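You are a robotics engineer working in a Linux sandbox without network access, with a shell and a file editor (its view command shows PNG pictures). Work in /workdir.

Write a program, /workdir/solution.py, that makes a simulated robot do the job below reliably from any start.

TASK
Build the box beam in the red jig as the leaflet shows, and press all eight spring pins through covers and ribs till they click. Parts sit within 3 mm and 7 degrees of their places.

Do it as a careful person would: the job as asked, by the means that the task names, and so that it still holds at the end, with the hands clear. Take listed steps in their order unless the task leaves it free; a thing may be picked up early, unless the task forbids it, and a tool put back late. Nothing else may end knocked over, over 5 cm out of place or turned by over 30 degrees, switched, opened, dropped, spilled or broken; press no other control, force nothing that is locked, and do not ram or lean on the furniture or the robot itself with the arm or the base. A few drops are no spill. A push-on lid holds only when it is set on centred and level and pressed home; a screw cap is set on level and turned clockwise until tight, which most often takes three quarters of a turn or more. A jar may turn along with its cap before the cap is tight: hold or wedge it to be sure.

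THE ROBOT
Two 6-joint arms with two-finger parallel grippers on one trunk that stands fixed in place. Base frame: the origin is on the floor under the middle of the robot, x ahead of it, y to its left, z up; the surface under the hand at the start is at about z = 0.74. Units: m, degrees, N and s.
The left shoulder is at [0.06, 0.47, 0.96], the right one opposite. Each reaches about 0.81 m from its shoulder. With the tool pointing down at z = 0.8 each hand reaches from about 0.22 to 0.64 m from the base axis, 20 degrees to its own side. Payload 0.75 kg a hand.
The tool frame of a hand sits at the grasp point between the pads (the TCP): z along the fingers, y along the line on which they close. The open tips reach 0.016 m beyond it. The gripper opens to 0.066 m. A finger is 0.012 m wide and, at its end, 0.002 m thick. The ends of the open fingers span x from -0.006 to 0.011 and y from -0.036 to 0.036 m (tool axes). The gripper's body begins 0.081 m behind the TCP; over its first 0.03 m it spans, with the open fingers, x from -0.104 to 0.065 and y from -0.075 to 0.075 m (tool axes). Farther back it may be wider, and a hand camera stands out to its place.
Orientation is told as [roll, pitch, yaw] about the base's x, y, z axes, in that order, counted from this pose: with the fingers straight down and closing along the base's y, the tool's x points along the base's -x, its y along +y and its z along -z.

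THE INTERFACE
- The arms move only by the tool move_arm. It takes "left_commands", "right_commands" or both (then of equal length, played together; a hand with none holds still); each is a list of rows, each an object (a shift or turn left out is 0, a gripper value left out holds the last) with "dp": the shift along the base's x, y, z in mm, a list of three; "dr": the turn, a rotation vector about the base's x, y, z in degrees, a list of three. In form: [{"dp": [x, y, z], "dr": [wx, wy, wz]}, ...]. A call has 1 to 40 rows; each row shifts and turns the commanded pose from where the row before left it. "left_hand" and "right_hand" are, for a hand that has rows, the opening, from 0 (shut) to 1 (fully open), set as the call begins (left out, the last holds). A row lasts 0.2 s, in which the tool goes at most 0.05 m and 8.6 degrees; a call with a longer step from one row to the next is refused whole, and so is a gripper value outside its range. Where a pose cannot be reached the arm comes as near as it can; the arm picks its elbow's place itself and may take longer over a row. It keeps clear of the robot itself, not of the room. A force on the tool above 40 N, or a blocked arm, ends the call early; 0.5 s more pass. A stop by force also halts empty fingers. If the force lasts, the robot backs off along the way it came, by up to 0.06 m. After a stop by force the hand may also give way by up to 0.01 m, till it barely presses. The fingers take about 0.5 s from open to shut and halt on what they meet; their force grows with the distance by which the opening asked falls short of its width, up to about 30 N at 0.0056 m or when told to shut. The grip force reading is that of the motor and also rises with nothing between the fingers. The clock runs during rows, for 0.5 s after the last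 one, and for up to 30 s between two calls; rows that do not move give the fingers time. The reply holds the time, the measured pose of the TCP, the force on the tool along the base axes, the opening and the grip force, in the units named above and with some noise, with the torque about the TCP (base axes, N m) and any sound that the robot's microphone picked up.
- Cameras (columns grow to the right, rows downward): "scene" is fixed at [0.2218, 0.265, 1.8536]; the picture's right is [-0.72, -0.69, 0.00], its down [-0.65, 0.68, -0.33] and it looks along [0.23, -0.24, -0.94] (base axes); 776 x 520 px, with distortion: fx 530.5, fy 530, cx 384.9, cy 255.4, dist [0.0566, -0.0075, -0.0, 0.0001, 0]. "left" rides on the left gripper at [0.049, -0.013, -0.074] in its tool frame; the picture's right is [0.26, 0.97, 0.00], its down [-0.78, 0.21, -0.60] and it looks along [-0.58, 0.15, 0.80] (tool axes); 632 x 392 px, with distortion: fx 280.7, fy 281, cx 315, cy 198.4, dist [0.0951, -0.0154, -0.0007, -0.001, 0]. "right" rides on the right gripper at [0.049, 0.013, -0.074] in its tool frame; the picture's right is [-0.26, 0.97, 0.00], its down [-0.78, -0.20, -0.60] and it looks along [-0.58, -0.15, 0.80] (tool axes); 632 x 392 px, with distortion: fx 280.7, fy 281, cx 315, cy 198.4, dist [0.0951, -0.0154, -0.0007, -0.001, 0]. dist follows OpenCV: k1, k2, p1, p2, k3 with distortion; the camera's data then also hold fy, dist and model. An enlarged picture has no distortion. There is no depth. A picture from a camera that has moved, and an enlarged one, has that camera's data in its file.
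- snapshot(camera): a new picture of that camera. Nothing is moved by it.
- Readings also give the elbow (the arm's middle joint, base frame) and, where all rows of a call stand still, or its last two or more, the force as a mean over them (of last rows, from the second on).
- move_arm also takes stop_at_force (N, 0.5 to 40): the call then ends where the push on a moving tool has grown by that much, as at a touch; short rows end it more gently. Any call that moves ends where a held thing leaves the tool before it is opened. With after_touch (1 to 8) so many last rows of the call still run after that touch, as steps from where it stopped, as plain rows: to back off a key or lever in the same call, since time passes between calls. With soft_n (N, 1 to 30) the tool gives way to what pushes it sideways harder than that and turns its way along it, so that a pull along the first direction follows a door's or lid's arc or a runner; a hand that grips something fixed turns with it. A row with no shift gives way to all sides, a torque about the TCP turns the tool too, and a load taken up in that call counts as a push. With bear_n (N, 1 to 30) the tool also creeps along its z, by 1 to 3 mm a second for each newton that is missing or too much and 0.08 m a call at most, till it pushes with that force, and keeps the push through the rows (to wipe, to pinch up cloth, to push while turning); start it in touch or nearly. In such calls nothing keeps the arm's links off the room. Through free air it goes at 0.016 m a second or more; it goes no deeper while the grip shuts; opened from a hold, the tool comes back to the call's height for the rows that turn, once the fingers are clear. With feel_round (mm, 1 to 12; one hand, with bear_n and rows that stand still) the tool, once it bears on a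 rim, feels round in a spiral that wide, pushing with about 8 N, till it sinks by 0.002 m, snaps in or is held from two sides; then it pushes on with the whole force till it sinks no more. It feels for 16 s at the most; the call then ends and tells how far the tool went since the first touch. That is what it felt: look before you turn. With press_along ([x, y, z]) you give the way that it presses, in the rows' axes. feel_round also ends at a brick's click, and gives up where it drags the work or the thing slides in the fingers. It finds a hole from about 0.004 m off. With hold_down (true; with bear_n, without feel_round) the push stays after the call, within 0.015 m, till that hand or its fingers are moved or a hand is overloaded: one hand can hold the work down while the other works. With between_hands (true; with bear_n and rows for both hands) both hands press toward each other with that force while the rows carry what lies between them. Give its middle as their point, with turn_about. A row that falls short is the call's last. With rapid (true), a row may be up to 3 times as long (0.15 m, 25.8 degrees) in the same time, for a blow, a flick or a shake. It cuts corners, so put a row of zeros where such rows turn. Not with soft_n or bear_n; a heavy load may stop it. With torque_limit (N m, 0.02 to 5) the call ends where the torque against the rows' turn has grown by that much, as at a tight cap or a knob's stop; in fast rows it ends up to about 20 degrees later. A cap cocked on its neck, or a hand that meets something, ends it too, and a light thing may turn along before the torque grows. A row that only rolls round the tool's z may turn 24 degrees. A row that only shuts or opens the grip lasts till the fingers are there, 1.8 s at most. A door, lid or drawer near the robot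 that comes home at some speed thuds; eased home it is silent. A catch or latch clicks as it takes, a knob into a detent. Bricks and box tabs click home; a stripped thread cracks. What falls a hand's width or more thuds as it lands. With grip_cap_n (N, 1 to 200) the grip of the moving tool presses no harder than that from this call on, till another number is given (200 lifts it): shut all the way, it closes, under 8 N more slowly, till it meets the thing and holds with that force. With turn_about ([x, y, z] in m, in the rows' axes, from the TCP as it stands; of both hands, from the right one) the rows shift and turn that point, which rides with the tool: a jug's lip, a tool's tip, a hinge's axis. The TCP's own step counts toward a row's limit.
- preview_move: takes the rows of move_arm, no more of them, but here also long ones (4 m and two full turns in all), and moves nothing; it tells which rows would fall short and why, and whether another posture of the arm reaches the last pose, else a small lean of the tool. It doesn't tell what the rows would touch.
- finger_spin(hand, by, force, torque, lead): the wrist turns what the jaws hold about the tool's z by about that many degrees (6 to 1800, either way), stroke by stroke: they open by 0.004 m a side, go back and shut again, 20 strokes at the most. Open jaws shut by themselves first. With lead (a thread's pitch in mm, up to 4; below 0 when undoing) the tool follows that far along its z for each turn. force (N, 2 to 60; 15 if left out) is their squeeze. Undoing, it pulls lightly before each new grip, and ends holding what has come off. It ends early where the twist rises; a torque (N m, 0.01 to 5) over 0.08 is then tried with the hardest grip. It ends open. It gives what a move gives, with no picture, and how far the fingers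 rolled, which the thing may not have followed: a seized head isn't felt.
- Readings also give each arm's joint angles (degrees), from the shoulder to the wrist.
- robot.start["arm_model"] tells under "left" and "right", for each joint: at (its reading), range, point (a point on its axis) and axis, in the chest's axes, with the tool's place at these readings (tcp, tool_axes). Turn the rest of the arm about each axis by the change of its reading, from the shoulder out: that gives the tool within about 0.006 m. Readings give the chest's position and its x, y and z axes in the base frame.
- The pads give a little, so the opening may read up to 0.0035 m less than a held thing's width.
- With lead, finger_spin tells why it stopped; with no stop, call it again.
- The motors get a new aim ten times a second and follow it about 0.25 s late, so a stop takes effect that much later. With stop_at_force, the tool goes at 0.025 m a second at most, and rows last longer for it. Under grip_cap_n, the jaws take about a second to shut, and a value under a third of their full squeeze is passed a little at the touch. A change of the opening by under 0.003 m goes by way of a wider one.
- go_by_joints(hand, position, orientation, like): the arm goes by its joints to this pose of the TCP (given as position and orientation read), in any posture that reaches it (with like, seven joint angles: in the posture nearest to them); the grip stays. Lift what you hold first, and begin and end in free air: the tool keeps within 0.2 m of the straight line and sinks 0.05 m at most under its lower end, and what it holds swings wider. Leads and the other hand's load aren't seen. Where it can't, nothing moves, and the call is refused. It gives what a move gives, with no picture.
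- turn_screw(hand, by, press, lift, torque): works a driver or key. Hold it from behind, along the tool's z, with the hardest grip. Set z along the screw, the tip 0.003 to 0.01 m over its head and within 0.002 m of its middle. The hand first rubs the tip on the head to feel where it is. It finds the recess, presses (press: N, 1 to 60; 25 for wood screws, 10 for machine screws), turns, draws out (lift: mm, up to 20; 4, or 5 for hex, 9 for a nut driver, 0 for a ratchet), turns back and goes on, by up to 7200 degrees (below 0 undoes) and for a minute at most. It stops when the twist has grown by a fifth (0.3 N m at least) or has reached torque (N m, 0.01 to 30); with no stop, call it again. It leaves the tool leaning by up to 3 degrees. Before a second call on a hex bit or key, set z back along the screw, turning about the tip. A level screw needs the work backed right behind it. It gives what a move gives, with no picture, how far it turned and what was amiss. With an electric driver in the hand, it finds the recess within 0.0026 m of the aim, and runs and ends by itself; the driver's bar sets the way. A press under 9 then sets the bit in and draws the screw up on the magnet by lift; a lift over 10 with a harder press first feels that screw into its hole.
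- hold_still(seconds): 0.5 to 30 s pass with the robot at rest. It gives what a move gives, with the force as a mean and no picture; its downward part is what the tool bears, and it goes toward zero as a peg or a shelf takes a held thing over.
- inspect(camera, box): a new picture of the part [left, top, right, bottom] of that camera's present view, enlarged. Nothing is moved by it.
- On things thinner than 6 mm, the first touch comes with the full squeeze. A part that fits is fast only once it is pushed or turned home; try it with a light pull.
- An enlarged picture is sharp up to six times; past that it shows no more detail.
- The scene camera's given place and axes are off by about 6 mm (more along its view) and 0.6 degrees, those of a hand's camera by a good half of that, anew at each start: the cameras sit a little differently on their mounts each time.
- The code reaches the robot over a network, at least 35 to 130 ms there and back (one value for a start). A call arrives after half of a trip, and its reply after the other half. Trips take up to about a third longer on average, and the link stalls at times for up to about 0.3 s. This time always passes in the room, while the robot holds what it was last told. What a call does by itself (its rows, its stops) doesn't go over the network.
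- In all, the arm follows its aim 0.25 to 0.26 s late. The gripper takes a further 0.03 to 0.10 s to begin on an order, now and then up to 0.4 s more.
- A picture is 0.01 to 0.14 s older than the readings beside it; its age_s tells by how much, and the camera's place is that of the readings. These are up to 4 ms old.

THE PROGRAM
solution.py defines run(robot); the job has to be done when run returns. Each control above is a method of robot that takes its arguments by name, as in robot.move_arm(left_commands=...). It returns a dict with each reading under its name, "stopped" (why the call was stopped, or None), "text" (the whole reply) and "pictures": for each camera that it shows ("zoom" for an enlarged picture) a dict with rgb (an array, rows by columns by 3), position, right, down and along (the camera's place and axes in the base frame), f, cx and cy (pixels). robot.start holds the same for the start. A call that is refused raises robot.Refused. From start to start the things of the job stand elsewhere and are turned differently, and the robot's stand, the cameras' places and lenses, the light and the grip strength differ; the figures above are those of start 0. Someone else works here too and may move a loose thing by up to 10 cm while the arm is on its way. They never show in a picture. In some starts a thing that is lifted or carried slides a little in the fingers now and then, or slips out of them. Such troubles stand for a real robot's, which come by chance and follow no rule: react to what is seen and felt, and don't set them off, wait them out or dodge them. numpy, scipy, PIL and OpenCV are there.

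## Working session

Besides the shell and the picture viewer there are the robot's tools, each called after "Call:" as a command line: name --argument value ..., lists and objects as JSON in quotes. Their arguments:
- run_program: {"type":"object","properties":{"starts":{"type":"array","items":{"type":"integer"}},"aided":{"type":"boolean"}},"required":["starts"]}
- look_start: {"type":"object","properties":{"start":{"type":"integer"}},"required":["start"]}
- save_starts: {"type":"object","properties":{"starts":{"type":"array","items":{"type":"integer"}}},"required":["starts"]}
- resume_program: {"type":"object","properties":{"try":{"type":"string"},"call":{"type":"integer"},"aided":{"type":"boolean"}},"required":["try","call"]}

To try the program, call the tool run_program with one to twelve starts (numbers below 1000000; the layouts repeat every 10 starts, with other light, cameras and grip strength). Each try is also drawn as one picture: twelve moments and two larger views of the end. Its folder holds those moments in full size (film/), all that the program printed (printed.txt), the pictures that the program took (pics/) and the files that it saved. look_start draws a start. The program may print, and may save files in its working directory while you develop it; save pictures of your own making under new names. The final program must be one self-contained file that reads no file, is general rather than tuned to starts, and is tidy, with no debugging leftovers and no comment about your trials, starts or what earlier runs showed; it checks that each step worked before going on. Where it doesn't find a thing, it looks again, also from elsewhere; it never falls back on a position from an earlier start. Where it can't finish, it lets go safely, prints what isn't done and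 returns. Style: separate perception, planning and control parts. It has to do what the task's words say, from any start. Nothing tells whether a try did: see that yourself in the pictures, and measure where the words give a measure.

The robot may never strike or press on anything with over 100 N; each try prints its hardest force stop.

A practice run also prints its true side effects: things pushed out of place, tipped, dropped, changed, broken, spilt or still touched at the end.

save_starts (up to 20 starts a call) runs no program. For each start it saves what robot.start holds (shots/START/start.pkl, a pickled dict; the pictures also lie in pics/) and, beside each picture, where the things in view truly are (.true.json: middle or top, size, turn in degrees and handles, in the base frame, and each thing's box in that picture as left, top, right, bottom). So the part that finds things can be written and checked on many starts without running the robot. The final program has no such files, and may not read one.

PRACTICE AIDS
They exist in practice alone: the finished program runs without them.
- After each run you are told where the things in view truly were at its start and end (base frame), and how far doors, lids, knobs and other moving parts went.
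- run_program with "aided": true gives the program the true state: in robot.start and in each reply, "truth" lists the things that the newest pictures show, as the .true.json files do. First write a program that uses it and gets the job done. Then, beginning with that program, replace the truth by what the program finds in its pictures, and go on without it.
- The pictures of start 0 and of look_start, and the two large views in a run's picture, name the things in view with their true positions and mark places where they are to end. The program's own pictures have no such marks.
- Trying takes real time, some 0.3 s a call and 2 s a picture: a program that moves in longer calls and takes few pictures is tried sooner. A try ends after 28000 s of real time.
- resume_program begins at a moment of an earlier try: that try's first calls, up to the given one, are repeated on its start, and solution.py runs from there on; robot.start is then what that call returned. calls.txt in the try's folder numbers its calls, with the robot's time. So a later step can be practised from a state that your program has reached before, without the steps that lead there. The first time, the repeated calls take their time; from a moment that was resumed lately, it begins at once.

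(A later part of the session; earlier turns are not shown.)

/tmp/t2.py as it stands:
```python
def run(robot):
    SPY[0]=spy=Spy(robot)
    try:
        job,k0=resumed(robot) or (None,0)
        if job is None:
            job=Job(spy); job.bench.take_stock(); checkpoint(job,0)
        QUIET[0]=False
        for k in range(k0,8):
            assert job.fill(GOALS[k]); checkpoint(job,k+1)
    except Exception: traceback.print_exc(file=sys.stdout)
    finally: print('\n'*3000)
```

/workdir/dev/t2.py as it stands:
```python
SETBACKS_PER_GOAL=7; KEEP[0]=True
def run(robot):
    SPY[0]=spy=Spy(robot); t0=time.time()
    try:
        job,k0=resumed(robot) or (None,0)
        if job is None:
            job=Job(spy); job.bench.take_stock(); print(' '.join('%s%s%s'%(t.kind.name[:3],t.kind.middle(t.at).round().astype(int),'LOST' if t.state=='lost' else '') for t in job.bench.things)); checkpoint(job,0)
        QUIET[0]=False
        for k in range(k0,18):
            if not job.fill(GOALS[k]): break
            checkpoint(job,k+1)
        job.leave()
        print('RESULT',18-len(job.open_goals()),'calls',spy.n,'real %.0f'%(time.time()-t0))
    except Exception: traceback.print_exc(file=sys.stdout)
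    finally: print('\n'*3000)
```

```bash
cd /workdir && cat src/g_cell.py src/f_arm.py
```

```text
# ======================================================================================
# CONTROL: what is known of the table, and how the robot looks for it
# ======================================================================================

SURVEYED = np.array([200, -680]), np.array([900, 680])
SEARCHED = [np.array([x, side * y, TABLE]) for side in (-1, 1)
            for x, y in ((400, 110), (650, 110), (720, 350), (560, 520), (400, 350))]


class Thing:
    """A thing on the bench. It is loose on the table, held, set in the beam, perched on something, fixed, or lost.

    Its haunts are the poses that it may fall into if it slips: where it was taken from, and where it was going.
    """

    def __init__(self, kind, at, state="loose"):
        self.kind, self.at, self.state = kind, at, state
        self.in_hand, self.grasp, self.haunts = None, None, []
        self.failures, self.pushes, self.sighted = 0, 0, False

    def lies(self):
        return self.state not in ("held", "lost")

    def settle(self, at):
        """Takes a pose that a hand's camera has found."""
        self.at, self.state, self.sighted = self.kind.tidy(at), "loose" if self.kind.lies_flat(at) else "perched", True

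    def held_grasp(self):
        return Grasp(inverse(self.in_hand), self.grasp.point, self.grasp.width, 0, self.grasp.fine)

    def slip_doubt(self, tool, slide, swing, side):
        """Doubt about a held part, which may slide and swing between the pads, but only a little across them."""
        lever = -(tool @ self.in_hand)[:3, :3] @ self.grasp.point
        return doubt((slide, side / 3 + 0.1, slide), (side, swing, side), tool, lever)


def covered(view, things):
    """The pixels that these things take up."""
    taken = np.zeros(view.seen.shape, bool)
    for thing in filter(Thing.lies, things):
        rim = 1 if thing.state == "loose" else 7
        taken |= cv2.dilate(silhouette(view, thing.kind.shape, thing.at), np.ones((rim, rim))) > 0
    return taken


class Bench:
    """The two arms, the cameras, and the things that they have found."""

    def __init__(self, robot):
        self.robot = robot
        self.arms = [Arm(robot, "left"), Arm(robot, "right")]
        self.things, self.table_edge, self.refuted = [], 290.0, []
        self.scene = View(robot.start["pictures"]["scene"])

    def of(self, kind, *states):
        """The things of a kind, or of any if it is None, that are in one of the states, or in any if none is named."""
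        return [thing for thing in self.things
                if kind in (None, thing.kind) and thing.state in (states or (thing.state,))]

    def shapes(self, *left_out):
        return [(thing.kind.shape, thing.at) for thing in self.things if thing not in left_out and thing.lies()]

    def obstacles(self, *left_out):
        return self.shapes(*left_out) + [(PLATFORM, np.eye(4))]

    def room(self, *left_out):
        return Room(self.obstacles(*left_out))

    def other(self, arm):
        return self.arms[arm is self.arms[0]]

    def room_for(self, arm):
        other = self.other(arm)
        return Room(self.obstacles() + [(shape, other.tool @ at) for shape, at in other.carried()])

    def park(self, *arms):
        for arm in arms:
            arm.park(self.room_for(arm))

    def summon(self, side):
        """The arm of that side, once the other is out of its way."""
        arm = self.arms[side == "right"]
        self.park(self.other(arm))
        return arm

    def look_at(self, target, slope, earlier_views=()):
        """A hand's picture of a place from about that many degrees above the table, from a new side if it can be."""
        sights = [unit(target - view.camera[:3, 3]) for view in earlier_views]

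        def dislike(sight):
            repeats = sum(max(4 - angle_between(sight, earlier) / 10, 0) for earlier in sights)
            return ((90 - angle_between(sight, -Z) - slope) / 20) ** 2 + repeats

        for arm in sorted(self.arms, key=lambda arm: np.linalg.norm(target - arm.linkage.shoulder) + 250 * arm.parked):
            tool = best_view(arm.model, target, (170, 230, 310), self.room(), dislike)
            if tool is not None:
                self.summon(arm.side).travel(tool, self.room(), FULL_OPENING)
                return arm.look()
        return None

    def recognise(self, view, thing):
        """Takes the pose of a thing that lies about from a hand's picture; tells whether it was there."""
        kind, screens = thing.kind, self.shapes(thing)
        if thing.state == "perched":
            fit = likeliest_fit([view], kind, thing.at, [doubt(1, 1.5), doubt(3, 6)], screens)
        else:
            fit = resting_fit(view, kind, thing.at, screens)
        there = fit.shows(kind, thing.at)
        if there:
            thing.at = kind.tidy(fit.at)
        doubtful = not fit.shows(kind) or thing.state == "loose" and buried(kind, fit.at, screens) > 4
        if doubtful and (kind in PLATES or thing.state == "perched"):
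            for fit in self.leaning_fits(view, thing, kind.middle(thing.at), 70)[:1]:
                if fit.merit > 0.48:
                    thing.settle(fit.at)
                    return True
        return there

    def refute(self, thing):
        """Gives a thing up for lost; only a hand's camera may find it in the same place again."""
        thing.state = "lost"
        self.refuted.append((thing.kind, thing.at))

    def seen_place(self, view, place):
        """Where a pose in the beam lies for this picture's arm, going by the jig and by what is built."""
        marks = [thing for thing in self.of(JIG) + self.of(None, "set") if thing.kind is not PIN]
        screens = [(thing.kind.shape, thing.at)
                   for thing in self.of(None, "held", "loose", "perched") + self.of(PIN, "set")]
        beam = joined([(thing.kind.shape, inverse(place) @ thing.at) for thing in marks])
        fit = fit_shape([view], beam, place, doubt(1.5, 0.3), screens)
        return fit.at if fit.shows(JIG) else place

    def true_up(self, view, place):
        """The view, with its camera moved so that the beam round that place is seen where it is."""
        view.camera = place @ inverse(self.seen_place(view, place)) @ view.camera
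        return view

    def scene_views(self, low, high):
        """Enlarged pictures of the scene camera that cover a patch of the table."""
        grid = np.stack(np.meshgrid(*(np.arange(a, b, 20.0) for a, b in zip(low, high)), [TABLE]), -1).reshape(-1, 3)
        pixels = self.scene.project(grid)
        pixels = pixels[self.scene.shows(pixels)]
        distance = np.linalg.norm(np.median(grid, axis=0) - self.scene.camera[:3, 3])
        size = self.scene.size * min(0.8 * self.scene.f / distance, 1.0)
        views = []
        while len(pixels):
            corner = np.clip(pixels[pixels[:, 0].argmin()] - 20, 0, None)
            corner[1] = pixels[pixels[:, 0] < corner[0] + size[0] - 20, 1].min() - 20
            corner = np.clip(corner, 0, self.scene.size - size)
            box = np.r_[corner, corner + size].astype(int).tolist()
            views.append(View(self.robot.inspect(camera="scene", box=box)["pictures"]["zoom"], self.scene.camera))
            first = np.where(corner > 0, corner + 8, -1)
            last = np.where(corner + size < self.scene.size - 1, corner + size - 8, 1e4)
            pixels = pixels[~((pixels > first) & (pixels < last)).all(1)]
        return views

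    def calibrate(self, jig):
        """Each hand looks at the jig and at its own fingers from several sides. Gives the jig's true pose."""
        calibration = Calibration([arm.model for arm in self.arms], jig)
        for arm in self.arms:
            outward = 1 if arm.side == "left" else -1
            for tilt, swing, roll, opening in ((5, 0, 0, 66), (25, -40, -60, 50), (35, 0, -140, 66),
                                               (45, 25, 120, 36), (20, 45, 70, 66), (30, -35, 160, 50)):
                target = calibration.jig()[:3, 3] + 50 * outward * Y
                tool = viewpoint(arm.model, target, 230, tilt, outward * swing, outward * roll)
                arm.travel(tool, self.room(), opening)
                view = arm.look()
                view.camera, view.screens = np.eye(4), []
                fit = fit_shape([view], fingers_shape(arm.width), arm.model.told_fingers, doubt(4.5, 0.35))
                if fit.support > 0.5:
                    calibration.see_fingers(arm.model, fit)
                view.camera, view.screens = arm.model.camera(arm.q), [(fingers_shape(arm.width), arm.tool)]
                spread = calibration.expected_doubt(arm.model, arm.q)
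                fit = fit_shape([view], JIG.shape, calibration.jig(), spread, tries=10)
                if fit.support > 0.5:
                    calibration.see_jig(arm.model, arm.q, inverse(view.camera) @ fit.at, fit.spread)
            self.park(arm)
        return calibration.jig()

    def close_views(self, places):
        """The hands' pictures of some places, each with its place; they are taken only when asked for.

        A place that comes again is seen from another side.
        """
        views = {}
        for place in places:
            earlier = views.setdefault(tuple(place), [])
            view = self.look_at(place, 55 if earlier else 70, earlier)
            if view is not None:
                earlier.append(view)
                yield view, place

    def find_jig(self, top):
        """The jig's rough pose: in this top view or, failing that, in a picture of a hand's camera."""
        close_tops = (from_above(view, place, 300) for view, place in self.close_views(SEARCHED))
        for view in itertools.chain([top], close_tops):
            for fit in find_resting(view, self.unexplained(view, colour_masks(view), JIG), JIG):
                return fit.at
        raise Setback("the jig is not to be seen")

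    def take_stock(self):
        """Finds the jig, calibrates arms and scene camera on it, and finds everything else."""
        self.park(*self.arms)
        views = self.scene_views(*SURVEYED)
        top = top_view(views, *SURVEYED, 0.8)
        self.add_leaflet(top, colour_masks(top))
        rough_jig = self.find_jig(top)
        seen = fit_shape([top], JIG.shape, rough_jig, doubt((8, 8, 12), (0.1, 0.1, 1))).at
        jig = self.calibrate(rough_jig)
        self.scene.camera = shifted(self.scene.camera, (TABLE - seen[2, 3]) * Z)
        self.scene.camera = jig @ inverse(level_pose((*seen[:2, 3], TABLE), yaw_of(seen))) @ self.scene.camera
        for view in views:
            view.camera = self.scene.camera
        self.things = []
        self.first_survey(top_view(views, *SURVEYED, 0.8), jig)
        self.search()

    def add_leaflet(self, top, masks):
        leaflet = find_leaflet(top, masks)
        if leaflet is not None:
            self.things.append(Thing(LEAFLET, leaflet, "fixed"))

    def unexplained(self, view, masks, kind):
        """The pixels of a kind's colour that no known thing takes up. Things may lie on the jig, pins on anything."""
        others = [thing for thing in self.things
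                  if (thing.kind in (LEAFLET, PIN) if kind is PIN else thing.kind is not JIG)]
        return masks[kind.colour] & ~covered(view, others)

    def first_survey(self, top, jig):
        masks = colour_masks(top)
        self.table_edge = find_table_edge(top)
        self.add_leaflet(top, masks)
        self.things.append(Thing(JIG, jig, "fixed"))
        for fit in find_resting(top, self.unexplained(top, masks, PIN_STAND), PIN_STAND)[:1]:
            self.things.append(Thing(PIN_STAND, fit.at, "fixed"))
        for fit in find_resting(top, self.unexplained(top, masks, FULL_RACK), FULL_RACK)[:1]:
            self.things += [Thing(RACK, fit.at, "fixed")] + [Thing(BAFFLE, fit.at @ slot) for slot in RACK_SLOTS]
        for kind in (CHANNEL, RIB, BAFFLE, COVER, PIN):
            self.things += [Thing(kind, np.eye(4), "lost") for _ in range(kind.count - len(self.of(kind)))]
        self.find_lost(top, masks)

    def find_lost(self, view, masks, refuted=()):
        """Gives the lost things the places at which the picture shows things of their kind, but for refuted ones.

        A thing keeps the pose that a hand's camera has found if the picture agrees with it.
        """
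        for kind in (CHANNEL, RIB, BAFFLE, COVER, PIN):
            for rests in (kind.rests[:1], kind.rests[1:]):
                if not (rests and self.of(kind, "lost")):
                    continue
                for fit in find_resting(view, self.unexplained(view, masks, kind), kind, rests, self.shapes()):
                    lost, clear = self.of(kind, "lost"), fit.merit > (0.38 if kind is PIN else 0.52)
                    taken = [at for other, at in refuted if other is kind]
                    taken += [thing.at for thing in self.of(kind) if thing.lies()]
                    if lost and clear and not any(kind.overlap(fit.at, at) for at in taken):
                        thing = min(lost, key=lambda thing: kind.apart(thing.at, fit.at))
                        thing.state, thing.sighted = "loose", thing.sighted and kind.resemble(thing.at, fit.at)
                        thing.at = thing.at if thing.sighted else kind.tidy(fit.at)

    def colour_weights(self, view, thing):
        """How far each pixel of a hand's picture speaks for a small part being there. The fingers say nothing."""
        kind = thing.kind
        view.seen = cv2.dilate(silhouette(view, *view.screens[0]), np.ones((9, 9))) == 0
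        known = covered(view, [other for other in self.things
                               if other is not thing and other.kind in (kind, PIN, RACK, LEAFLET)])
        for jig in self.of(JIG) * (kind is BAFFLE):
            known |= cv2.dilate(silhouette(view, jig_blocks(), jig.at), np.ones((7, 7))) > 0
        return (np.where(shade_mask(view, kind), np.where(known, 0.1, 1), -0.7) * view.seen).astype(np.float32)

    def leaning_fits(self, view, thing, place, reach, hints=()):
        """The best few distinct fits of a thing that needn't lie flat.

        They start from its haunts and other hints, from its last pose, and from where its colour is left over.
        """
        kind, screens = thing.kind, self.shapes(thing)
        others = [other for other in self.of(kind) + self.of(LEAFLET) + self.of(RACK) if other is not thing]
        spreads = [doubt(1, 1.5), doubt(4, 6)]
        fits = [likeliest_fit([view], kind, at, spreads, screens) for at in [*thing.haunts, *hints]]
        if kind in PLATES:
            top = from_above(view, place, reach)
            left_over = colour_masks(top)[kind.colour] & ~covered(top, others)
            fallen = shifted(thing.at, buried(kind, thing.at, screens) * Z)
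            guesses = [thing.at] if kind is CHANNEL else kind.flips(thing.at)
            guesses += [fallen] + colour_guesses(top, left_over, kind)
            fits += [leaning_fit(view, kind, guess, screens) for guess in guesses]
< truncated lines 288-308 >
...lier, fits = fits, self.leaning_fits(views[-1], thing, middle, 60, [fit.at for fit in fits])
            pairs = [(one.merit + two.merit, max(one, two, key=lambda fit: fit.merit))
                     for one in earlier for two in fits if two.merit > 0.4 and kind.alike(one.at, two.at)]
            merit, fit = max(pairs, key=lambda pair: pair[0], default=(0, None))
            if merit > 0.93:
                return thing.settle(fit.at)

    def survey(self):
        """Finds the loose things anew, but for the baffles, which stand nearly edge-on to the scene camera."""
        self.park(*self.arms)
        top = top_view(self.scene_views(*SURVEYED), *SURVEYED, 0.8)
        for thing in self.of(None, "loose"):
            if thing.kind is not BAFFLE:
                thing.state = "lost"
        self.find_lost(top, colour_masks(top), self.refuted)
        self.search()

    def search(self):
        """Looks for the lost things with the hands' cameras: where they may have fallen, then all over the table."""
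        traces = [thing.kind.middle(at) for thing in self.of(None, "lost") for at in [thing.at] + thing.haunts]
        traces = [np.r_[trace[:2], TABLE + 30] for trace in traces if trace[2] > TABLE - 10]
        places = itertools.takewhile(lambda _: self.of(None, "lost"), traces + SEARCHED + 2 * traces)
        for view, place in self.close_views(places):
            top = from_above(view, place, 200)
            self.find_lost(top, colour_masks(top))
            for thing in self.of(None, "lost"):
                self.find_leaning(view, thing, place)

# ======================================================================================
# CONTROL: the arms
# ======================================================================================


class Slack:
    """How far each joint trails its aim: a sag by gravity, and a play by friction. Learnt on the way."""

    def __init__(self):
        sag_per_load = [0, -0.217, -0.25, -0.4, -0.45, 0]
        play = [0.16, 0.35, 0.25, 0.12, 0.22, 0.12]
        play_per_load = [0, 0.095, 0.06, 0, 0, 0]
        self.terms = np.column_stack([sag_per_load, play, play_per_load, np.zeros(6), np.zeros(6)])
        self.doubts = np.array([np.diag([b, 0.15, d, 0.2, 0.05]) ** 2
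                                for b, d in zip([0, .04, .08, .3, .3, 0], [0, .03, .05, .1, .1, 0])])

    @staticmethod
    def _features(load, sense):
        return np.column_stack([load, sense, sense * np.abs(load), np.ones(6), sense])

    def lag(self, load, sense):
        return (self.terms * self._features(load, sense)).sum(1)

    def forget(self, distance):
        """Far from where they were learnt, the local terms count for less."""
        self.doubts[:, 3, 3] += min(distance / 200, 1) * 0.15 ** 2 + 0.01 ** 2
        self.doubts[:, 4, 4] += min(distance / 200, 1) * 0.05 ** 2 + 0.01 ** 2

    def learn(self, load, sense, lag, slid, noise):
        """A joint that slid shows its lag; one that stuck shows only that the lag is no smaller."""
        features = self._features(load, sense)
        surprise = lag - self.lag(load, sense)
        for joint in np.flatnonzero(slid | (surprise * sense > 0)):
            lever = self.doubts[joint] @ features[joint]
            gain = lever / (lever @ features[joint] + noise ** 2)
            self.terms[joint] += gain * surprise[joint]
            self.doubts[joint] -= np.outer(gain, lever)


class Setback(Exception):
    """A step did not work out; the message says what was seen or felt."""


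class Arm:
    """Moves one arm to true poses, making up for its errors, its sag and its play."""

    def __init__(self, robot, side):
        self.robot, self.side = robot, side
        self.model, self.slack = ArmModel(robot.start, side), Slack()
        self.linkage = self.model.linkage
        self.take(robot.start)
        self.command, self.aim, self.astray = self.read, self.q, True
        self.opening, self.load, self.parked, self.sounds = FULL_OPENING, None, False, []

    @property
    def tool(self):
        return self.model.tool(self.q)

    @property
    def width(self):
        return 1000 * float(self.reading("grip_width"))

    def holds_something(self):
        return self.width > EMPTY_WIDTH

    def reading(self, name):
        return np.array(self.reply[f"{self.side}_{name}"], float)

    @property
    def payload(self):
        return self.load.kind.weight if self.load else 0.0

    def loads(self, q):
        return self.linkage.loads(q, self.payload)

    def call(self, control, **arguments):
        """Calls one of the robot's controls, and notes what was heard."""
        try:
            reply = getattr(self.robot, control)(**arguments)
        except self.robot.Refused as refusal:
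            self.command, self.aim, self.astray = self.read, self.q, True
            raise Setback(f"{control} was refused: {refusal}") from refusal
        self.sounds += re.findall(r"\w+", " ".join(re.findall(r"heard:(.*)", reply["text"])))
        return reply

    def take(self, reply):
        self.reply, self.read = reply, read_pose(reply, self.side)
        self.q = self.linkage.blend(self.reading("joint angles")[USED_JOINTS], self.read)

    def look(self, box=None):
        """A picture of the hand's camera, placed by the arm's model, in which the fingers count as a screen."""
        if box is None:
            picture = self.call("snapshot", camera=self.side)["pictures"][self.side]
        else:
            picture = self.call("inspect", camera=self.side, box=box)["pictures"]["zoom"]
        self.read = told_camera(picture) @ self.model.told_fingers
        self.q = self.linkage.blend(self.q, self.read)
        view = View(picture, self.model.camera(self.q))
        view.screens = [(fingers_shape(self.width), self.tool)]
        return view

    def anchor(self):
        """Gives the robot an absolute command near the present pose, so that the commanded pose is known."""
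        wanted = self.linkage.tool(self.q + self.slack.lag(self.loads(self.q), np.zeros(6)))
        place = wanted[:3, 3].round()
        angles = Rotation.from_matrix(wanted[:3, :3] @ POINTING_DOWN).as_euler("xyz", degrees=True).round()
        self.take(self.call("go_by_joints", hand=self.side, position=(place / 1000).tolist(),
                            orientation=angles.tolist(), like=np.insert(self.q, 2, 0).round(1).tolist()))
        self.command = pose(place, Rotation.from_euler("xyz", angles, degrees=True).as_matrix() @ POINTING_DOWN)
        self.aim, self.astray = self.linkage.solve(self.command), False

    def send(self, commands, opening=None, **options):
        """Sends the commanded pose through these poses. The robot rounds each row's shift to tenths."""
        rows = []
        for command in commands:
            whole = gap(self.command, command)
            parts = int(max(np.linalg.norm(whole[:3]) / 48, np.linalg.norm(whole[3:]) / 8.3)) + 1
            for _ in range(parts):
                rows.append(np.r_[(whole[:3] / parts).round(1), (whole[3:] / parts).round(2)])
                self.command = nudged(self.command, rows[-1])
        if opening is not None and opening != self.opening:
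            self.opening, options[f"{self.side}_hand"] = opening, min(opening / FULL_OPENING, 1.0)
        self.aim, self.parked, before = self.linkage.solve(self.command), False, self.read
        for first in range(0, len(rows), 40):
            listed = [{"dp": row[:3].tolist(), "dr": row[3:].tolist()} for row in rows[first:first + 40]]
            self.take(self.call("move_arm", **{f"{self.side}_commands": listed}, **options))
            trouble = self.reply["stopped"] or ("out of reach" if "out of reach" in self.reply["text"] else None)
            if trouble:
                self.command, self.aim, self.astray = self.read, self.q, True
                raise Setback(f"the {self.side} arm's move ended early: {trouble}")
        self.slack.forget(np.linalg.norm(gap(before, self.read) * [1, 1, 1, 3, 3, 3]))

    def grip(self, opening, force=200):
        self.send([self.command], opening, grip_cap_n=force)

    def hold(self, thing, in_hand, grasp):
        self.load, thing.state, thing.in_hand, thing.grasp, thing.sighted = thing, "held", in_hand, grasp, False

    def carried(self, opening=None):
        """The hand and its load, each a (shape, pose in the tool's frame)."""
        hand = [(hand_shape(max(self.width, opening or 0) // 4 * 4 + 4, self.side), np.eye(4))]
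        return hand + [(self.load.kind.shape, self.load.in_hand)] if self.load else hand

    def travel(self, goal, room, opening=None):
        """Goes over the things to a tool pose."""
        if self.astray:
            self.anchor()
        self.sweep(plan_path(self.model, self.q, goal, self.carried(opening), room), opening=opening)

    def glide(self, *tools, **options):
        """Goes through tool poses along straight lines."""
        if np.linalg.norm(gap(tools[-1], self.model.tool(self.model.joints(tools[-1])))) > 3:
            raise Setback(f"the {self.side} arm doesn't reach there")
        legs = zip((self.tool,) + tools, tools)
        self.sweep([q for start, end in legs for q in straight(self.model, start, end, self.q)], **options)

    def miss(self, goal, point):
        """The way from a point of the tool to where it would be in the goal pose."""
        return carry(goal, point) - carry(self.tool, point)

    def height(self, goal, point):
        return -self.miss(goal, point)[2]

    def step_to(self, goal, point, height, free=True):
        """A fine step down, which takes a point of the tool to a height over its place in the goal pose.

        It draws the tool in only so far that the shoulder, whose play is wide, needn't turn back.
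        """
        shift = self.miss(goal, point) + height * Z
        shift[:2] *= 0.8 * (np.linalg.norm(shift[:2]) > 0.3)
        turn_per_shift = np.linalg.inv(self.linkage.jacobian(self.q))[1, :3]
        outward = unit(turn_per_shift * [1, 1, 0])
        forgone = np.clip(-(turn_per_shift @ shift) / (turn_per_shift @ outward), 0, max(-shift @ outward, 0))
        self.nudge(shift + forgone * outward, free)

    def lower(self, goal, point, heights, leeway, complaint):
        """Goes down by way of some heights over the goal pose, and complains if the tool stays behind twice."""
        for height in heights:
            for _ in range(2):
                self.step_to(goal, point, height, free=False)
                if self.height(goal, point) < height + leeway:
                    break
            else:
                raise Setback(f"{complaint}, {self.height(goal, point):.0f} mm short")

    def line_up(self, goal, point, height, within):
        """Comes down till a point of the tool is at a height over its place in the goal pose, and in line with it."""
        for _ in range(4):
            self.glide(shifted(goal, (height + 18) * Z), shifted(goal, (height + 9) * Z))
            self.step_to(goal, point, height + 4)
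            self.step_to(goal, point, height)
            if np.linalg.norm(self.miss(goal, point)[:2]) < within:
                break

    def press(self, force):
        """Pushes down with about this force (N), by aims that give each joint its share of it."""
        sinking = np.linalg.solve(self.linkage.jacobian(self.q), np.r_[-Z, 0, 0, 0])
        sense = np.clip(sinking / 0.04, -1, 1) * (force > 0)
        aim = self.q + self.slack.lag(self.linkage.loads(self.q, self.payload - force), sense)
        self.send([self.linkage.tool(step) for step in np.linspace(self.aim, aim, 4)[1:]])

    def park(self, room):
        """Swings the arm out to its side, clear of the work and of the scene camera's view."""
        if not self.parked:
            outward = 1 if self.side == "left" else -1
            place = self.linkage.shoulder + (70, 250 * outward, 60)
            self.travel(pose(place, about_z(75 * outward) @ POINTING_DOWN), room)
            self.parked = True

    def sweep(self, path, free=True, **options):
        """Takes the joints through the path's angles, to within a millimetre or two at the tool."""
        begin = passed = self.q
        aims, sense = [self.aim], np.zeros(6)
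        for q in self.model.spare_shoulder(self.q, path, self.payload):
            moving = np.abs(q - passed) > 0.03
            turned = moving & (np.sign(q - passed) != sense)
            sense, begin = np.where(turned, np.sign(q - passed), sense), np.where(turned, passed, begin)
            if turned.any():
                aims.append(np.where(moving, passed + self.slack.lag(self.loads(passed), sense), aims[-1]))
            aims.append(np.where(moving, q + self.slack.lag(self.loads(q), sense), aims[-1]))
            passed = np.where(moving, q, passed)
        self.send([self.linkage.tool(aim) for aim in paced(np.clip(aims, *self.linkage.limits.T))], **options)
        if free:
            self.slack.learn(self.loads(self.q), sense, self.aim - self.q, (self.q - begin) * sense > 0.2, 0.2)

    def nudge(self, shift, free=True, **options):
        """Shifts the tool finely. The command isn't turned, since small turns make the wrist jitter."""
        begin, start = self.q, self.linkage.tool(self.q)[:3, 3]
        shift = self.linkage.tool(self.model.joints(shifted(self.tool, shift)))[:3, 3] - start
        length = np.linalg.norm(shift)
        parts = [1 - rest / length for rest in (22, 12, 6, 2.2) if rest < length - 1.5] + [1]
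        q, aim, command, commands, sense = self.q, self.aim, self.command, [], np.zeros(6)
        for part in parts:
            load = self.loads(q)
            upper = np.maximum(self.slack.lag(load, np.ones(6)), aim - q)
            lower = np.minimum(self.slack.lag(load, -np.ones(6)), aim - q)
            moves, steers = self.linkage.jacobian(q)[:3], np.linalg.inv(self.linkage.jacobian(aim))[:, :3]
            wanted = start + part * shift - self.linkage.tool(q)[:3, 3]
            step = wanted.copy()
            for _ in range(40):
                lag = aim + steers @ step - q
                step += 0.6 * (wanted - moves @ (lag - np.clip(lag, lower, upper)))
                step = wanted + np.clip(step - wanted, [-5, -5, -22], [5, 5, 22])
            if part == 1 and np.linalg.norm(step) < 2:
                commands.append(shifted(command, step + 2.2 * Z))
            command = shifted(command, step)
            commands.append(command)
            aim = self.linkage.solve(command)
            slid = aim - q - np.clip(aim - q, lower, upper)
            turned = (np.abs(slid) > 0.01) & (np.sign(slid) != sense)
            sense, begin = np.where(turned, np.sign(slid), sense), np.where(turned, q, begin)
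            q = q + slid
        self.send(commands, **options)
        if free:
            sense = np.where(np.abs(self.q - begin) > 0.1, np.sign(self.q - begin), sense)
            self.slack.learn(self.loads(self.q), sense, self.aim - self.q, (self.q - begin) * sense > 0.1, 0.06)
```

```bash
cd /workdir && cat dev/part.sh dev/t3.py; ls runs/048_start80 | head -30; grep -n 'DROP\|GOAL\|force' runs/048_start80/printed.txt | tail -40 | cut -c1-220
```

```text
#!/bin/bash
# part.sh run from to : log lines between two call numbers
awk -v a=$2 -v b=$3 '{ if (match($0,/\[[0-9]+\] /) && RSTART<6) n=substr($0,RSTART+1,RLENGTH-3)+0; if (n>=a && n<=b && NF) print }' /workdir/runs/$1/printed.txt | sed 's/  */ /g; s/\[ /[/g; s/-0\.0/0/g; s/ 0\.0/ 0/g' | cut -c1-${4:-170}
# deliberate drops, to test the recovery (use after tail.py, t2.py)
SETBACKS_PER_GOAL=8
CH=dict(goal=-1,plan=None,rng=None,todo=0)
DROPS={CHANNEL:0.3,RIB:0.5,BAFFLE:0.7,COVER:1,PIN:0.5}
_fill=Job.fill
def fill(s,goal):
    if CH['rng'] is None: CH['rng']=np.random.default_rng(int(os.getcwd().split('start')[-1])+int(os.getcwd().split('/')[-1][:3]))
    r=CH['rng']; CH['kind']=goal.kind
    CH['plan']=(r.choice(['travel','lineup'],p=[0.8,0.2]),r.uniform(0.65,1.0)) if r.random()<DROPS[goal.kind] else None
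    return _fill(s,goal)
Job.fill=fill
_send2=Arm.send
def send(s,commands,*a,**k):
    names=[f.name for f in traceback.extract_stack(limit=9)]
    phase=None
    if s.load and CH['plan'] and s.load.kind is CH['kind'] and 'sweep' in names and 'back_off' not in names:
        phase='lift' if 'pick_up' in names else 'lineup' if 'line_up' in names else 'travel' if 'travel' in names and 'build_in' in names and 'look_across' not in names else None
    if phase and phase==CH['plan'][0]:
        n=max(1,int(len(commands)*CH['plan'][1])); CH['plan']=None
        _send2(s,commands[:n],*a,**k)
        print('DROP %s %s at %s'%(s.load.kind.name,phase,f1(s.load.kind.middle(s.tool@s.load.in_hand))))
        _send2(s,[s.command]*4,min(s.width+14,66)); _send2(s,[shifted(s.command,25*Z)]); _send2(s,[s.command]*2,0)
        s.command,s.aim,s.astray=s.read,s.q,True
        raise Setback('dropped on purpose')
    return _send2(s,commands,*a,**k)
Arm.send=send
_settle=Thing.settle
def settle(s,at):
    _settle(s,at); print('   [%d] settle %s %s %s up %s%s'%(SPY[0].n,s.kind.name,s.state,f1(s.kind.middle(at)),f1(at[2,:3]),true_off(s.kind,at)))
Thing.settle=settle
_fl=Bench.leaning_fits
def fl(s,view,thing,place,reach,hints=()):
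    P(open('lean.pkl','ab')).dump((SPY[0].n,(cv2.imencode('.jpg',view.rgb,[1,97])[1],view.f,view.middle,view.camera,view.screens),s.things,s.things.index(thing),place,reach,SPY[0].truth))
    r=_fl(s,view,thing,place,reach,hints)
    print('   [%d] FITS %s '%(SPY[0].n,thing.kind.name)+' | '.join('%.2f %s t%.0f%s'%(f.merit,thing.kind.middle(f.at).round(),angle_between(f.at[:3,2],Z),true_off(thing.kind,f.at)) for f in r))
    return r
Bench.leaning_fits=fl
calls.txt
ck_1017.pkl
ck_1146.pkl
ck_1179.pkl
ck_1225.pkl
ck_197.pkl
ck_263.pkl
ck_337.pkl
ck_362.pkl
ck_403.pkl
ck_474.pkl
ck_506.pkl
ck_613.pkl
ck_67.pkl
ck_735.pkl
ck_837.pkl
ck_868.pkl
ck_919.pkl
film
film.png
fits.pkl
lean.pkl
moves.pkl
pics
printed.txt
solution.py
v067.jpg
v072.jpg
v074.jpg
v095.jpg
977:   [1102] grip 0 -> 10.8 force 23.1
985:   [1110] grip 32 -> 31.4 force 0.0
993:   [1118] grip 0 -> 13.6 force 5.6
994:   [1119] grip 0 -> 12.8 force 23.3
1024:   [1145] grip 24 -> 23.9 force 0.1
1033:   [1155] grip 0 -> 13.6 force 5.5
1034:   [1156] grip 0 -> 12.6 force 23.1
1057:   [1178] grip 16 -> 15.5 force 0.4
1067:   [1185] grip 0 -> 54.2 force 3.9
1068:   [1186] grip 0 -> 44.2 force 9.1
1069:   [1187] grip 0 -> 43.9 force 22.4
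1077:   [1195] grip 65.0 -> 64.8 force 0.0
1085:   [1205] grip 0 -> 13.6 force 5.3
1086:   [1206] grip 0 -> 12.6 force 22.2
1107:   [1224] grip 32 -> 31.7 force 0.1
1119:   [1234] grip 0 -> 19.0 force 4.0
1120:   [1235] grip 0 -> 15.7 force 5.6
1134:   [1247] grip 35.7 -> 35.3 force 0.0
1427:   [1518] grip 0 -> 11.4 force 8.1
1428:   [1519] grip 0 -> 10.8 force 22.9
1436:   [1528] grip 32 -> 31.7 force 0.1
1444:   [1535] grip 0 -> 13.6 force 5.9
1445:   [1536] grip 0 -> 12.6 force 23.4
1451:DROP pin lineup at [541.8 14.2 828.1]
1506:   [1585] grip 0 -> 0.0 force 18.8
1509:   [1588] grip 21 -> 21.1 force 0.0
1555:   [1641] grip 0 -> 13.6 force 4.1
1556:   [1642] grip 0 -> 12.8 force 21.6
1564:   [1651] grip 32 -> 32.4 force 0.0
1571:   [1661] grip 0 -> 13.1 force 5.2
1572:   [1662] grip 0 -> 12.6 force 20.5
1576:   [1665] move_arm: stopped in row 4 (right hand): the force on the tool passed its limit at 40 N (the readings are from after the stop); the commanded pose is now the measured one
1577:!! [1665] the right arm's move ended early: stopped in row 4 (right hand): the force on the tool passed its limit at 40 N (the readings are from after the stop)
1578:the right arm's move ended early: stopped in row 4 (right hand): the force on the tool passed its limit at 40 N (the readings are from after the stop); the commanded pose is now the measured one
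1579:   [1666] move_arm: stopped in row 7 (right hand): the force on the tool passed its limit at 40 N (the readings are from after the stop); the commanded pose is now the measured one
1580:!! [1666] the right arm's move ended early: stopped in row 7 (right hand): the force on the tool passed its limit at 40 N (the readings are from after the stop)
1581:the right arm's move ended early: stopped in row 7 (right hand): the force on the tool passed its limit at 40 N (the readings are from after the stop); the commanded pose is now the measured one
1582:   [1667] move_arm: stopped in row 9 (right hand): the force on the tool passed its limit at 40 N (the readings are from after the stop); the commanded pose is now the measured one
1583:!! [1667] the right arm's move ended early: stopped in row 9 (right hand): the force on the tool passed its limit at 40 N (the readings are from after the stop)
1609:<run_path>.Setback: the right arm's move ended early: stopped in row 9 (right hand): the force on the tool passed its limit at 40 N (the readings are from after the stop); the commanded pose is now the measured one
```

```bash
cd /workdir && sed -n '1437,1612p' runs/048_start80/printed.txt | sed 's/  */ /g' | grep -v 'glide\|seen_pl' | cut -c1-230
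```

```text
PICK pin [372. 132. 746.] by left t40H o32 w12 sk[0 0] cost 0.0 final True
 [1531] resting_fit 0.55/0.46 n96 d [-0.5 -1.3 -0.2 -0.0 0.0 0.2]
 [1531] resting_fit 0.38/0.28 n96 d [-1.1 0.5 -0.1 -0.1 0.1 3.4]
 [1533] step h4 [0.1 -0.5 3.7] rot 0.3
 [1534] step h0 [-0.6 -0.1 0.4] rot 0.3
 [1535] grip 0 -> 13.6 force 5.9
 [1536] grip 0 -> 12.6 force 23.4
 [1538] hold #0 0.51/0.39 0.52/0.41 0.54/0.41 d [-0.3 -0.4 -0.1 0.1 -0.1 0.1]
BUILD IN pin [-94. 16.5 30.3] by left t48L bend 51
 [1541] hold #0 0.57/0.54 0.57/0.55 d [0.2 -0.1 -0.1 -0.2 -0.2 -0.0]
DROP pin lineup at [541.8 14.2 828.1]
!! [1545] dropped on purpose
dropped on purpose
SEARCH ['pin', 'pin']
 [1561] look_at [539. 18. 770.] from [ -5. 82. 215.]
 [1561] leaning_fits #0 0.02/0.02 0.02/0.02 d [0.0 0.0 -0.0 -0.0 0.0 -0.0]
 [1561] leaning_fits #1 0.20/0.13 0.53/0.49 d [0.4 -4.0 2.0 0.4 10.8 -0.0] TRUE[-25.3 -4.5 1.4]
 [1561] FITS pin 
 [1561] LEANING pin None lost [539.1 18.5 829.1] [-0.0 0.0 1.0]
 [1561] leaning_fits #0 0.11/0.07 0.15/0.08 d [0.3 -0.0 -0.0 -0.0 0.1 -0.2]
 [1561] FITS pin 
 [1561] LEANING pin None lost [428.8 66.6 746.6] [-1.0 -0.0 0.1]
 [1564] look_at [372. 131. 770.] from [ 7. -58. 162.]
 [1564] leaning_fits #0 0.06/0.04 0.08/0.03 d [-0.2 0.2 0.1 0.1 -0.1 0.3]
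 [1564] leaning_fits #0 0.00/0.00 0.00/0.00 d [0.0 0.0 0.0 0.0 0.0 0.0] TRUE[-29.9 -0.4 -0.2]
 [1564] FITS pin 
 [1564] LEANING pin None lost [539.1 18.5 829.1] [-0.0 0.0 1.0]
 [1564] leaning_fits #0 0.00/0.00 0.00/0.00 d [0.0 0.0 0.0 0.0 0.0 0.0]
 [1564] FITS pin 
 [1564] LEANING pin None lost [428.8 66.6 746.6] [-1.0 -0.0 0.1]
 [1567] look_at [542. 16. 770.] from [ -4. 80. 216.]
 [1567] leaning_fits #0 0.02/0.01 0.02/0.02 d [0.0 0.0 -0.0 -0.0 -0.0 0.0]
 [1567] leaning_fits #1 0.19/0.15 0.54/0.51 d [0.0 -3.8 1.9 0.5 11.4 0.0] TRUE[-25.4 -4.3 1.2]
 [1567] FITS pin 
 [1567] LEANING pin None lost [539.1 18.5 829.1] [-0.0 0.0 1.0]
 [1569] look_at [429. 67. 770.] from [-47. 33. 161.]
 [1569] leaning_fits #0 0.00/0.00 0.00/0.00 d [0.0 0.0 0.0 0.0 0.0 0.0]
 [1569] leaning_fits #1 0.30/0.18 0.56/0.53 d [2.7 -2.7 6.7 -1.4 9.6 -0.0] TRUE[-23.5 -2.5 6.2]
 [1569] FITS pin 0.61 [549. 14. 809.] t10 TRUE[-23.5 -2.5 6.2]
 [1572] look_at [549. 14. 809.] from [ 41. 119. 192.]
 [1572] leaning_fits #0 0.01/0.01 0.02/0.01 d [0.0 -0.0 -0.0 -0.0 0.0 -0.0]
 [1572] leaning_fits #1 0.17/0.14 0.55/0.52 d [1.2 -2.8 1.0 3.6 7.5 -0.0] TRUE[-25.8 -4.6 0.6]
 [1572] leaning_fits #0 0.53/0.51 0.55/0.53 d [-0.7 -0.0 0.1 0.0 -0.7 0.0] TRUE[-24.5 -2.5 6.4]
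 [1572] FITS pin 
 [1572] LEANING pin None lost [539.1 18.5 829.1] [-0.0 0.0 1.0]
 [1575] look_at [512. 76. 770.] from [-43. 40. 179.]
 [1575] leaning_fits #0 0.00/0.00 0.00/0.00 d [0.0 0.0 0.0 0.0 0.0 0.0]
 [1575] leaning_fits #1 0.20/0.11 0.56/0.55 d [1.6 -3.5 4.9 -0.1 11.6 -0.0] TRUE[-23.8 -3.9 4.3]
 [1575] FITS pin 0.59 [548. 12. 807.] t12 TRUE[-23.8 -3.9 4.3]
 [1577] look_at [548. 12. 807.] from [-175. -10. 149.]
 [1577] leaning_fits #0 0.00/0.00 0.00/0.00 d [0.0 0.0 0.0 0.0 0.0 0.0]
 [1577] leaning_fits #1 0.24/0.17 0.51/0.47 d [4.0 -0.8 6.2 0.2 8.4 -0.0] TRUE[-22.6 -1.3 5.8]
 [1577] leaning_fits #0 0.50/0.49 0.52/0.49 d [0.6 1.6 0.9 -1.4 0.6 0.3] TRUE[-23.0 -1.7 5.1]
 [1577] FITS pin 0.50 [549. 14. 808.] t12 TRUE[-23.0 -1.7 5.1]
 [1577] settle pin perched [548.2 12.1 807.3] up [-0.2 -0.0 1.0] TRUE[-23.8 -3.9 4.3]
 [1577] LEANING pin None perched [548.2 12.1 807.3] [-0.2 0.0 1.0]
SURVEY pin[419 67 746]
PRESS HOME [1.6 -3.5 4.9 -9.2 9.1 -89.7]
 [1581] step h19 [0.5 -0.2 18.2] rot 0.4
 [1582] step h15 [0.8 0.2 15.8] rot 0.7
 [1583] step h10 [0.6 -0.6 11.9] rot 0.7
 [1584] step h6 [-0.0 -1.2 7.1] rot 0.6
 [1585] grip 0 -> 0.0 force 18.8
 [1586] press 8 at [533.3 20.5 827.2] F [-2.9 2.2 2.2] w 0.0
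 [1587] press 0 at [533.5 20.0 828.2] F [-6.0 7.4 -0.8] w 0.0
 [1588] grip 21 -> 21.1 force 0.0
 [1592] look_at [542. 16. 803.] from [-124. 37. 111.]
 [1592] set #2 0.11/0.04 0.24/0.15 0.39/0.28 d [15.5 1.0 0.2 0.6 30.8 1.5] TRUE[-2.9 0.5 -3.2]
 [1594] look_at [542. 16. 803.] from [-39. 170. 149.]
 [1594] set #2 0.15/0.06 0.28/0.18 0.47/0.42 d [27.7 0.9 -1.7 0.7 9.9 3.4] TRUE[1.6 0.4 -2.2]
!! [1594] the pin isn't home
the pin isn't home
SEARCH ['pin']
 [1609] look_at [419. 67. 770.] from [-16. 56. 160.]
 [1609] leaning_fits #0 0.11/0.07 0.13/0.07 d [-0.0 0.2 -0.1 -0.0 0.1 0.3]
 [1609] FITS pin 
 [1609] LEANING pin None lost [418.6 66.8 746.4] [-1.0 0.0 0.1]
 [1611] look_at [512. 76. 770.] from [-43. 41. 178.]
 [1611] leaning_fits #0 0.10/0.06 0.11/0.08 d [0.1 0.1 0.0 -0.0 0.0 0.0]
 [1611] FITS pin 0.53 [543. 0. 805.] t47 TRUE[-28.7 -15.7 1.6] | 0.36 [544. -5. 807.] t159 TRUE[-28.3 -20.8 4.4]
 [1613] look_at [543. 0. 805.] from [-150. -11. 171.]
 [1613] leaning_fits #0 0.18/0.06 0.15/0.08 d [0.2 0.0 0.1 0.1 -0.1 -0.1]
 [1613] leaning_fits #0 0.45/0.38 0.46/0.39 d [-0.0 0.0 -0.1 0.1 -0.2 -0.2] TRUE[-28.9 -15.7 1.5]
 [1613] leaning_fits #1 0.10/0.09 0.26/0.24 d [-1.6 2.4 -1.3 3.8 0.0 0.4] TRUE[-30.0 -17.0 3.6]
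 [1613] FITS pin 0.50 [543. 0. 804.] t47 TRUE[-28.9 -15.7 1.5]
 [1613] settle pin perched [543.3 0.3 804.6] up [-0.7 0.0 0.7] TRUE[-28.7 -15.7 1.6]
 [1613] LEANING pin None perched [543.3 0.3 804.6] [-0.7 0.0 0.7]
SURVEY 
PICK pin [574. 16. 801.] by right t45L o34 w14 sk[ 0 -26] cost 9.5 final False
 [1618] recognise #0 0.32/0.27 0.35/0.31 d [0.1 0.1 0.2 -0.2 -0.1 0.0] TRUE[1.7 0.5 -2.0]
 [1618] leaning_fits #0 0.00/0.00 0.00/0.00 d [0.0 0.0 0.0 0.0 0.0 0.0]
 [1618] leaning_fits #1 0.11/0.04 0.27/0.17 d [-1.8 7.3 14.2 -9.3 -3.1 -0.0] TRUE[-32.9 10.5 13.7]
 [1618] FITS pin 
 [1620] step h4 [-1.2 0.5 -0.1] rot 0.6
 [1621] step h0 [0.7 0.6 3.8] rot 0.7
 [1622] step h0 [0.8 0.3 3.1] rot 0.6
!! [1622] the fingers don't get down beside the pin, 3 mm short
the fingers don't get down beside the pin, 3 mm short
SURVEY 
PICK pin [543. 0. 805.] by left t28H o32 w12 sk[ 0 26] cost 6.2 final False
 [1637] recognise #0 0.53/0.41 0.54/0.42 d [-0.0 -0.2 -0.1 0.2 -0.0 -0.0] TRUE[-28.7 -15.9 1.5]
 [1639] step h4 [-0.9 -0.8 4.3] rot 0.4
 [1640] step h0 [-0.6 -0.9 1.0] rot 0.3
 [1641] grip 0 -> 13.6 force 4.1
 [1642] grip 0 -> 12.8 force 21.6
 [1644] hold #1 0.41/0.34 0.51/0.46 0.54/0.51 d [-1.8 -0.1 0.3 2.0 2.2 2.5]
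SET DOWN [337. -18. 745.] t19L
 [1647] hold #0 0.42/0.40 0.45/0.43 0.45/0.44 d [0.1 0.0 0.0 -0.2 0.2 -0.0]
 [1649] step h3 [-0.8 -0.0 2.3] rot 0.6
 [1650] step h-1 [-0.1 -0.1 -0.6] rot 0.7
 [1651] grip 32 -> 32.4 force 0.0
PICK pin [574. 17. 801.] by right t45H o34 w14 sk[ 0 -26] cost 8.9 final False
 [1657] recognise #1 0.38/0.33 0.48/0.46 d [1.0 0.1 -0.7 -0.9 -3.1 0.2] TRUE[1.4 1.0 -2.6]
 [1659] step h4 [0.6 0.2 5.4] rot 0.7
 [1660] step h0 [0.3 0.2 0.4] rot 1.0
 [1661] grip 0 -> 13.1 force 5.2
 [1662] grip 0 -> 12.6 force 20.5
 [1664] hold #1 0.36/0.26 0.55/0.50 d [0.9 3.6 -1.7 6.5 -3.0 -1.3] TRUE[1.7 0.8 -2.9]
SET DOWN [416. 95. 745.] t47L
 [1665] move_arm: stopped in row 4 (right hand): the force on the tool passed its limit at 40 N (the readings are from after the stop); the commanded pose is now the measured one
!! [1665] the right arm's move ended early: stopped in row 4 (right hand): the force on the tool passed its limit at 40 N (the readings are from after the stop)
the right arm's move ended early: stopped in row 4 (right hand): the force on the tool passed its limit at 40 N (the readings are from after the stop); the commanded pose is now the measured one
 [1666] move_arm: stopped in row 7 (right hand): the force on the tool passed its limit at 40 N (the readings are from after the stop); the commanded pose is now the measured one
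!! [1666] the right arm's move ended early: stopped in row 7 (right hand): the force on the tool passed its limit at 40 N (the readings are from after the stop)
the right arm's move ended early: stopped in row 7 (right hand): the force on the tool passed its limit at 40 N (the readings are from after the stop); the commanded pose is now the measured one
 [1667] move_arm: stopped in row 9 (right hand): the force on the tool passed its limit at 40 N (the readings are from after the stop); the commanded pose is now the measured one
!! [1667] the right arm's move ended early: stopped in row 9 (right hand): the force on the tool passed its limit at 40 N (the readings are from after the stop)
Traceback (most recent call last):
 File "solution.py", line 3127, in run
 job.leave()
 ~~~~~~~~~^^
 File "solution.py", line 2982, in leave
 self.hands.back_off(arm)
 ~~~~~~~~~~~~~~~~~~~^^^^^
 File "solution.py", line 2629, in back_off
 File "solution.py", line 3069, in g
 r=f(s,*a,**k)
 File "solution.py", line 2110, in sweep
 self.send([self.linkage.tool(aim) for aim in paced(np.clip(aims, *self.linkage.limits.T))], **options)
 ~~~~~~~~~^^^^^^^^^^^^^^^^^^^^^^^^^^^^^^^^^^^^^^^^^^^^^^^^^^^^^^^^^^^^^^^^^^^^^^^^^^^^^^^^^^^^^^^^^^^^^
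 File "solution.py", line 3157, in send
 return _send2(s,commands,*a,**k)
 File "solution.py", line 3089, in send
 try: return _send(s,commands,*a,**k)
 ~~~~~^^^^^^^^^^^^^^^^^^^
 File "solution.py", line 2018, in send
 raise Setback(f"the {self.side} arm's move ended early: {trouble}")
<run_path>.Setback: the right arm's move ended early: stopped in row 9 (right hand): the force on the tool passed its limit at 40 N (the readings are from after the stop); the commanded pose is now the measured one
```

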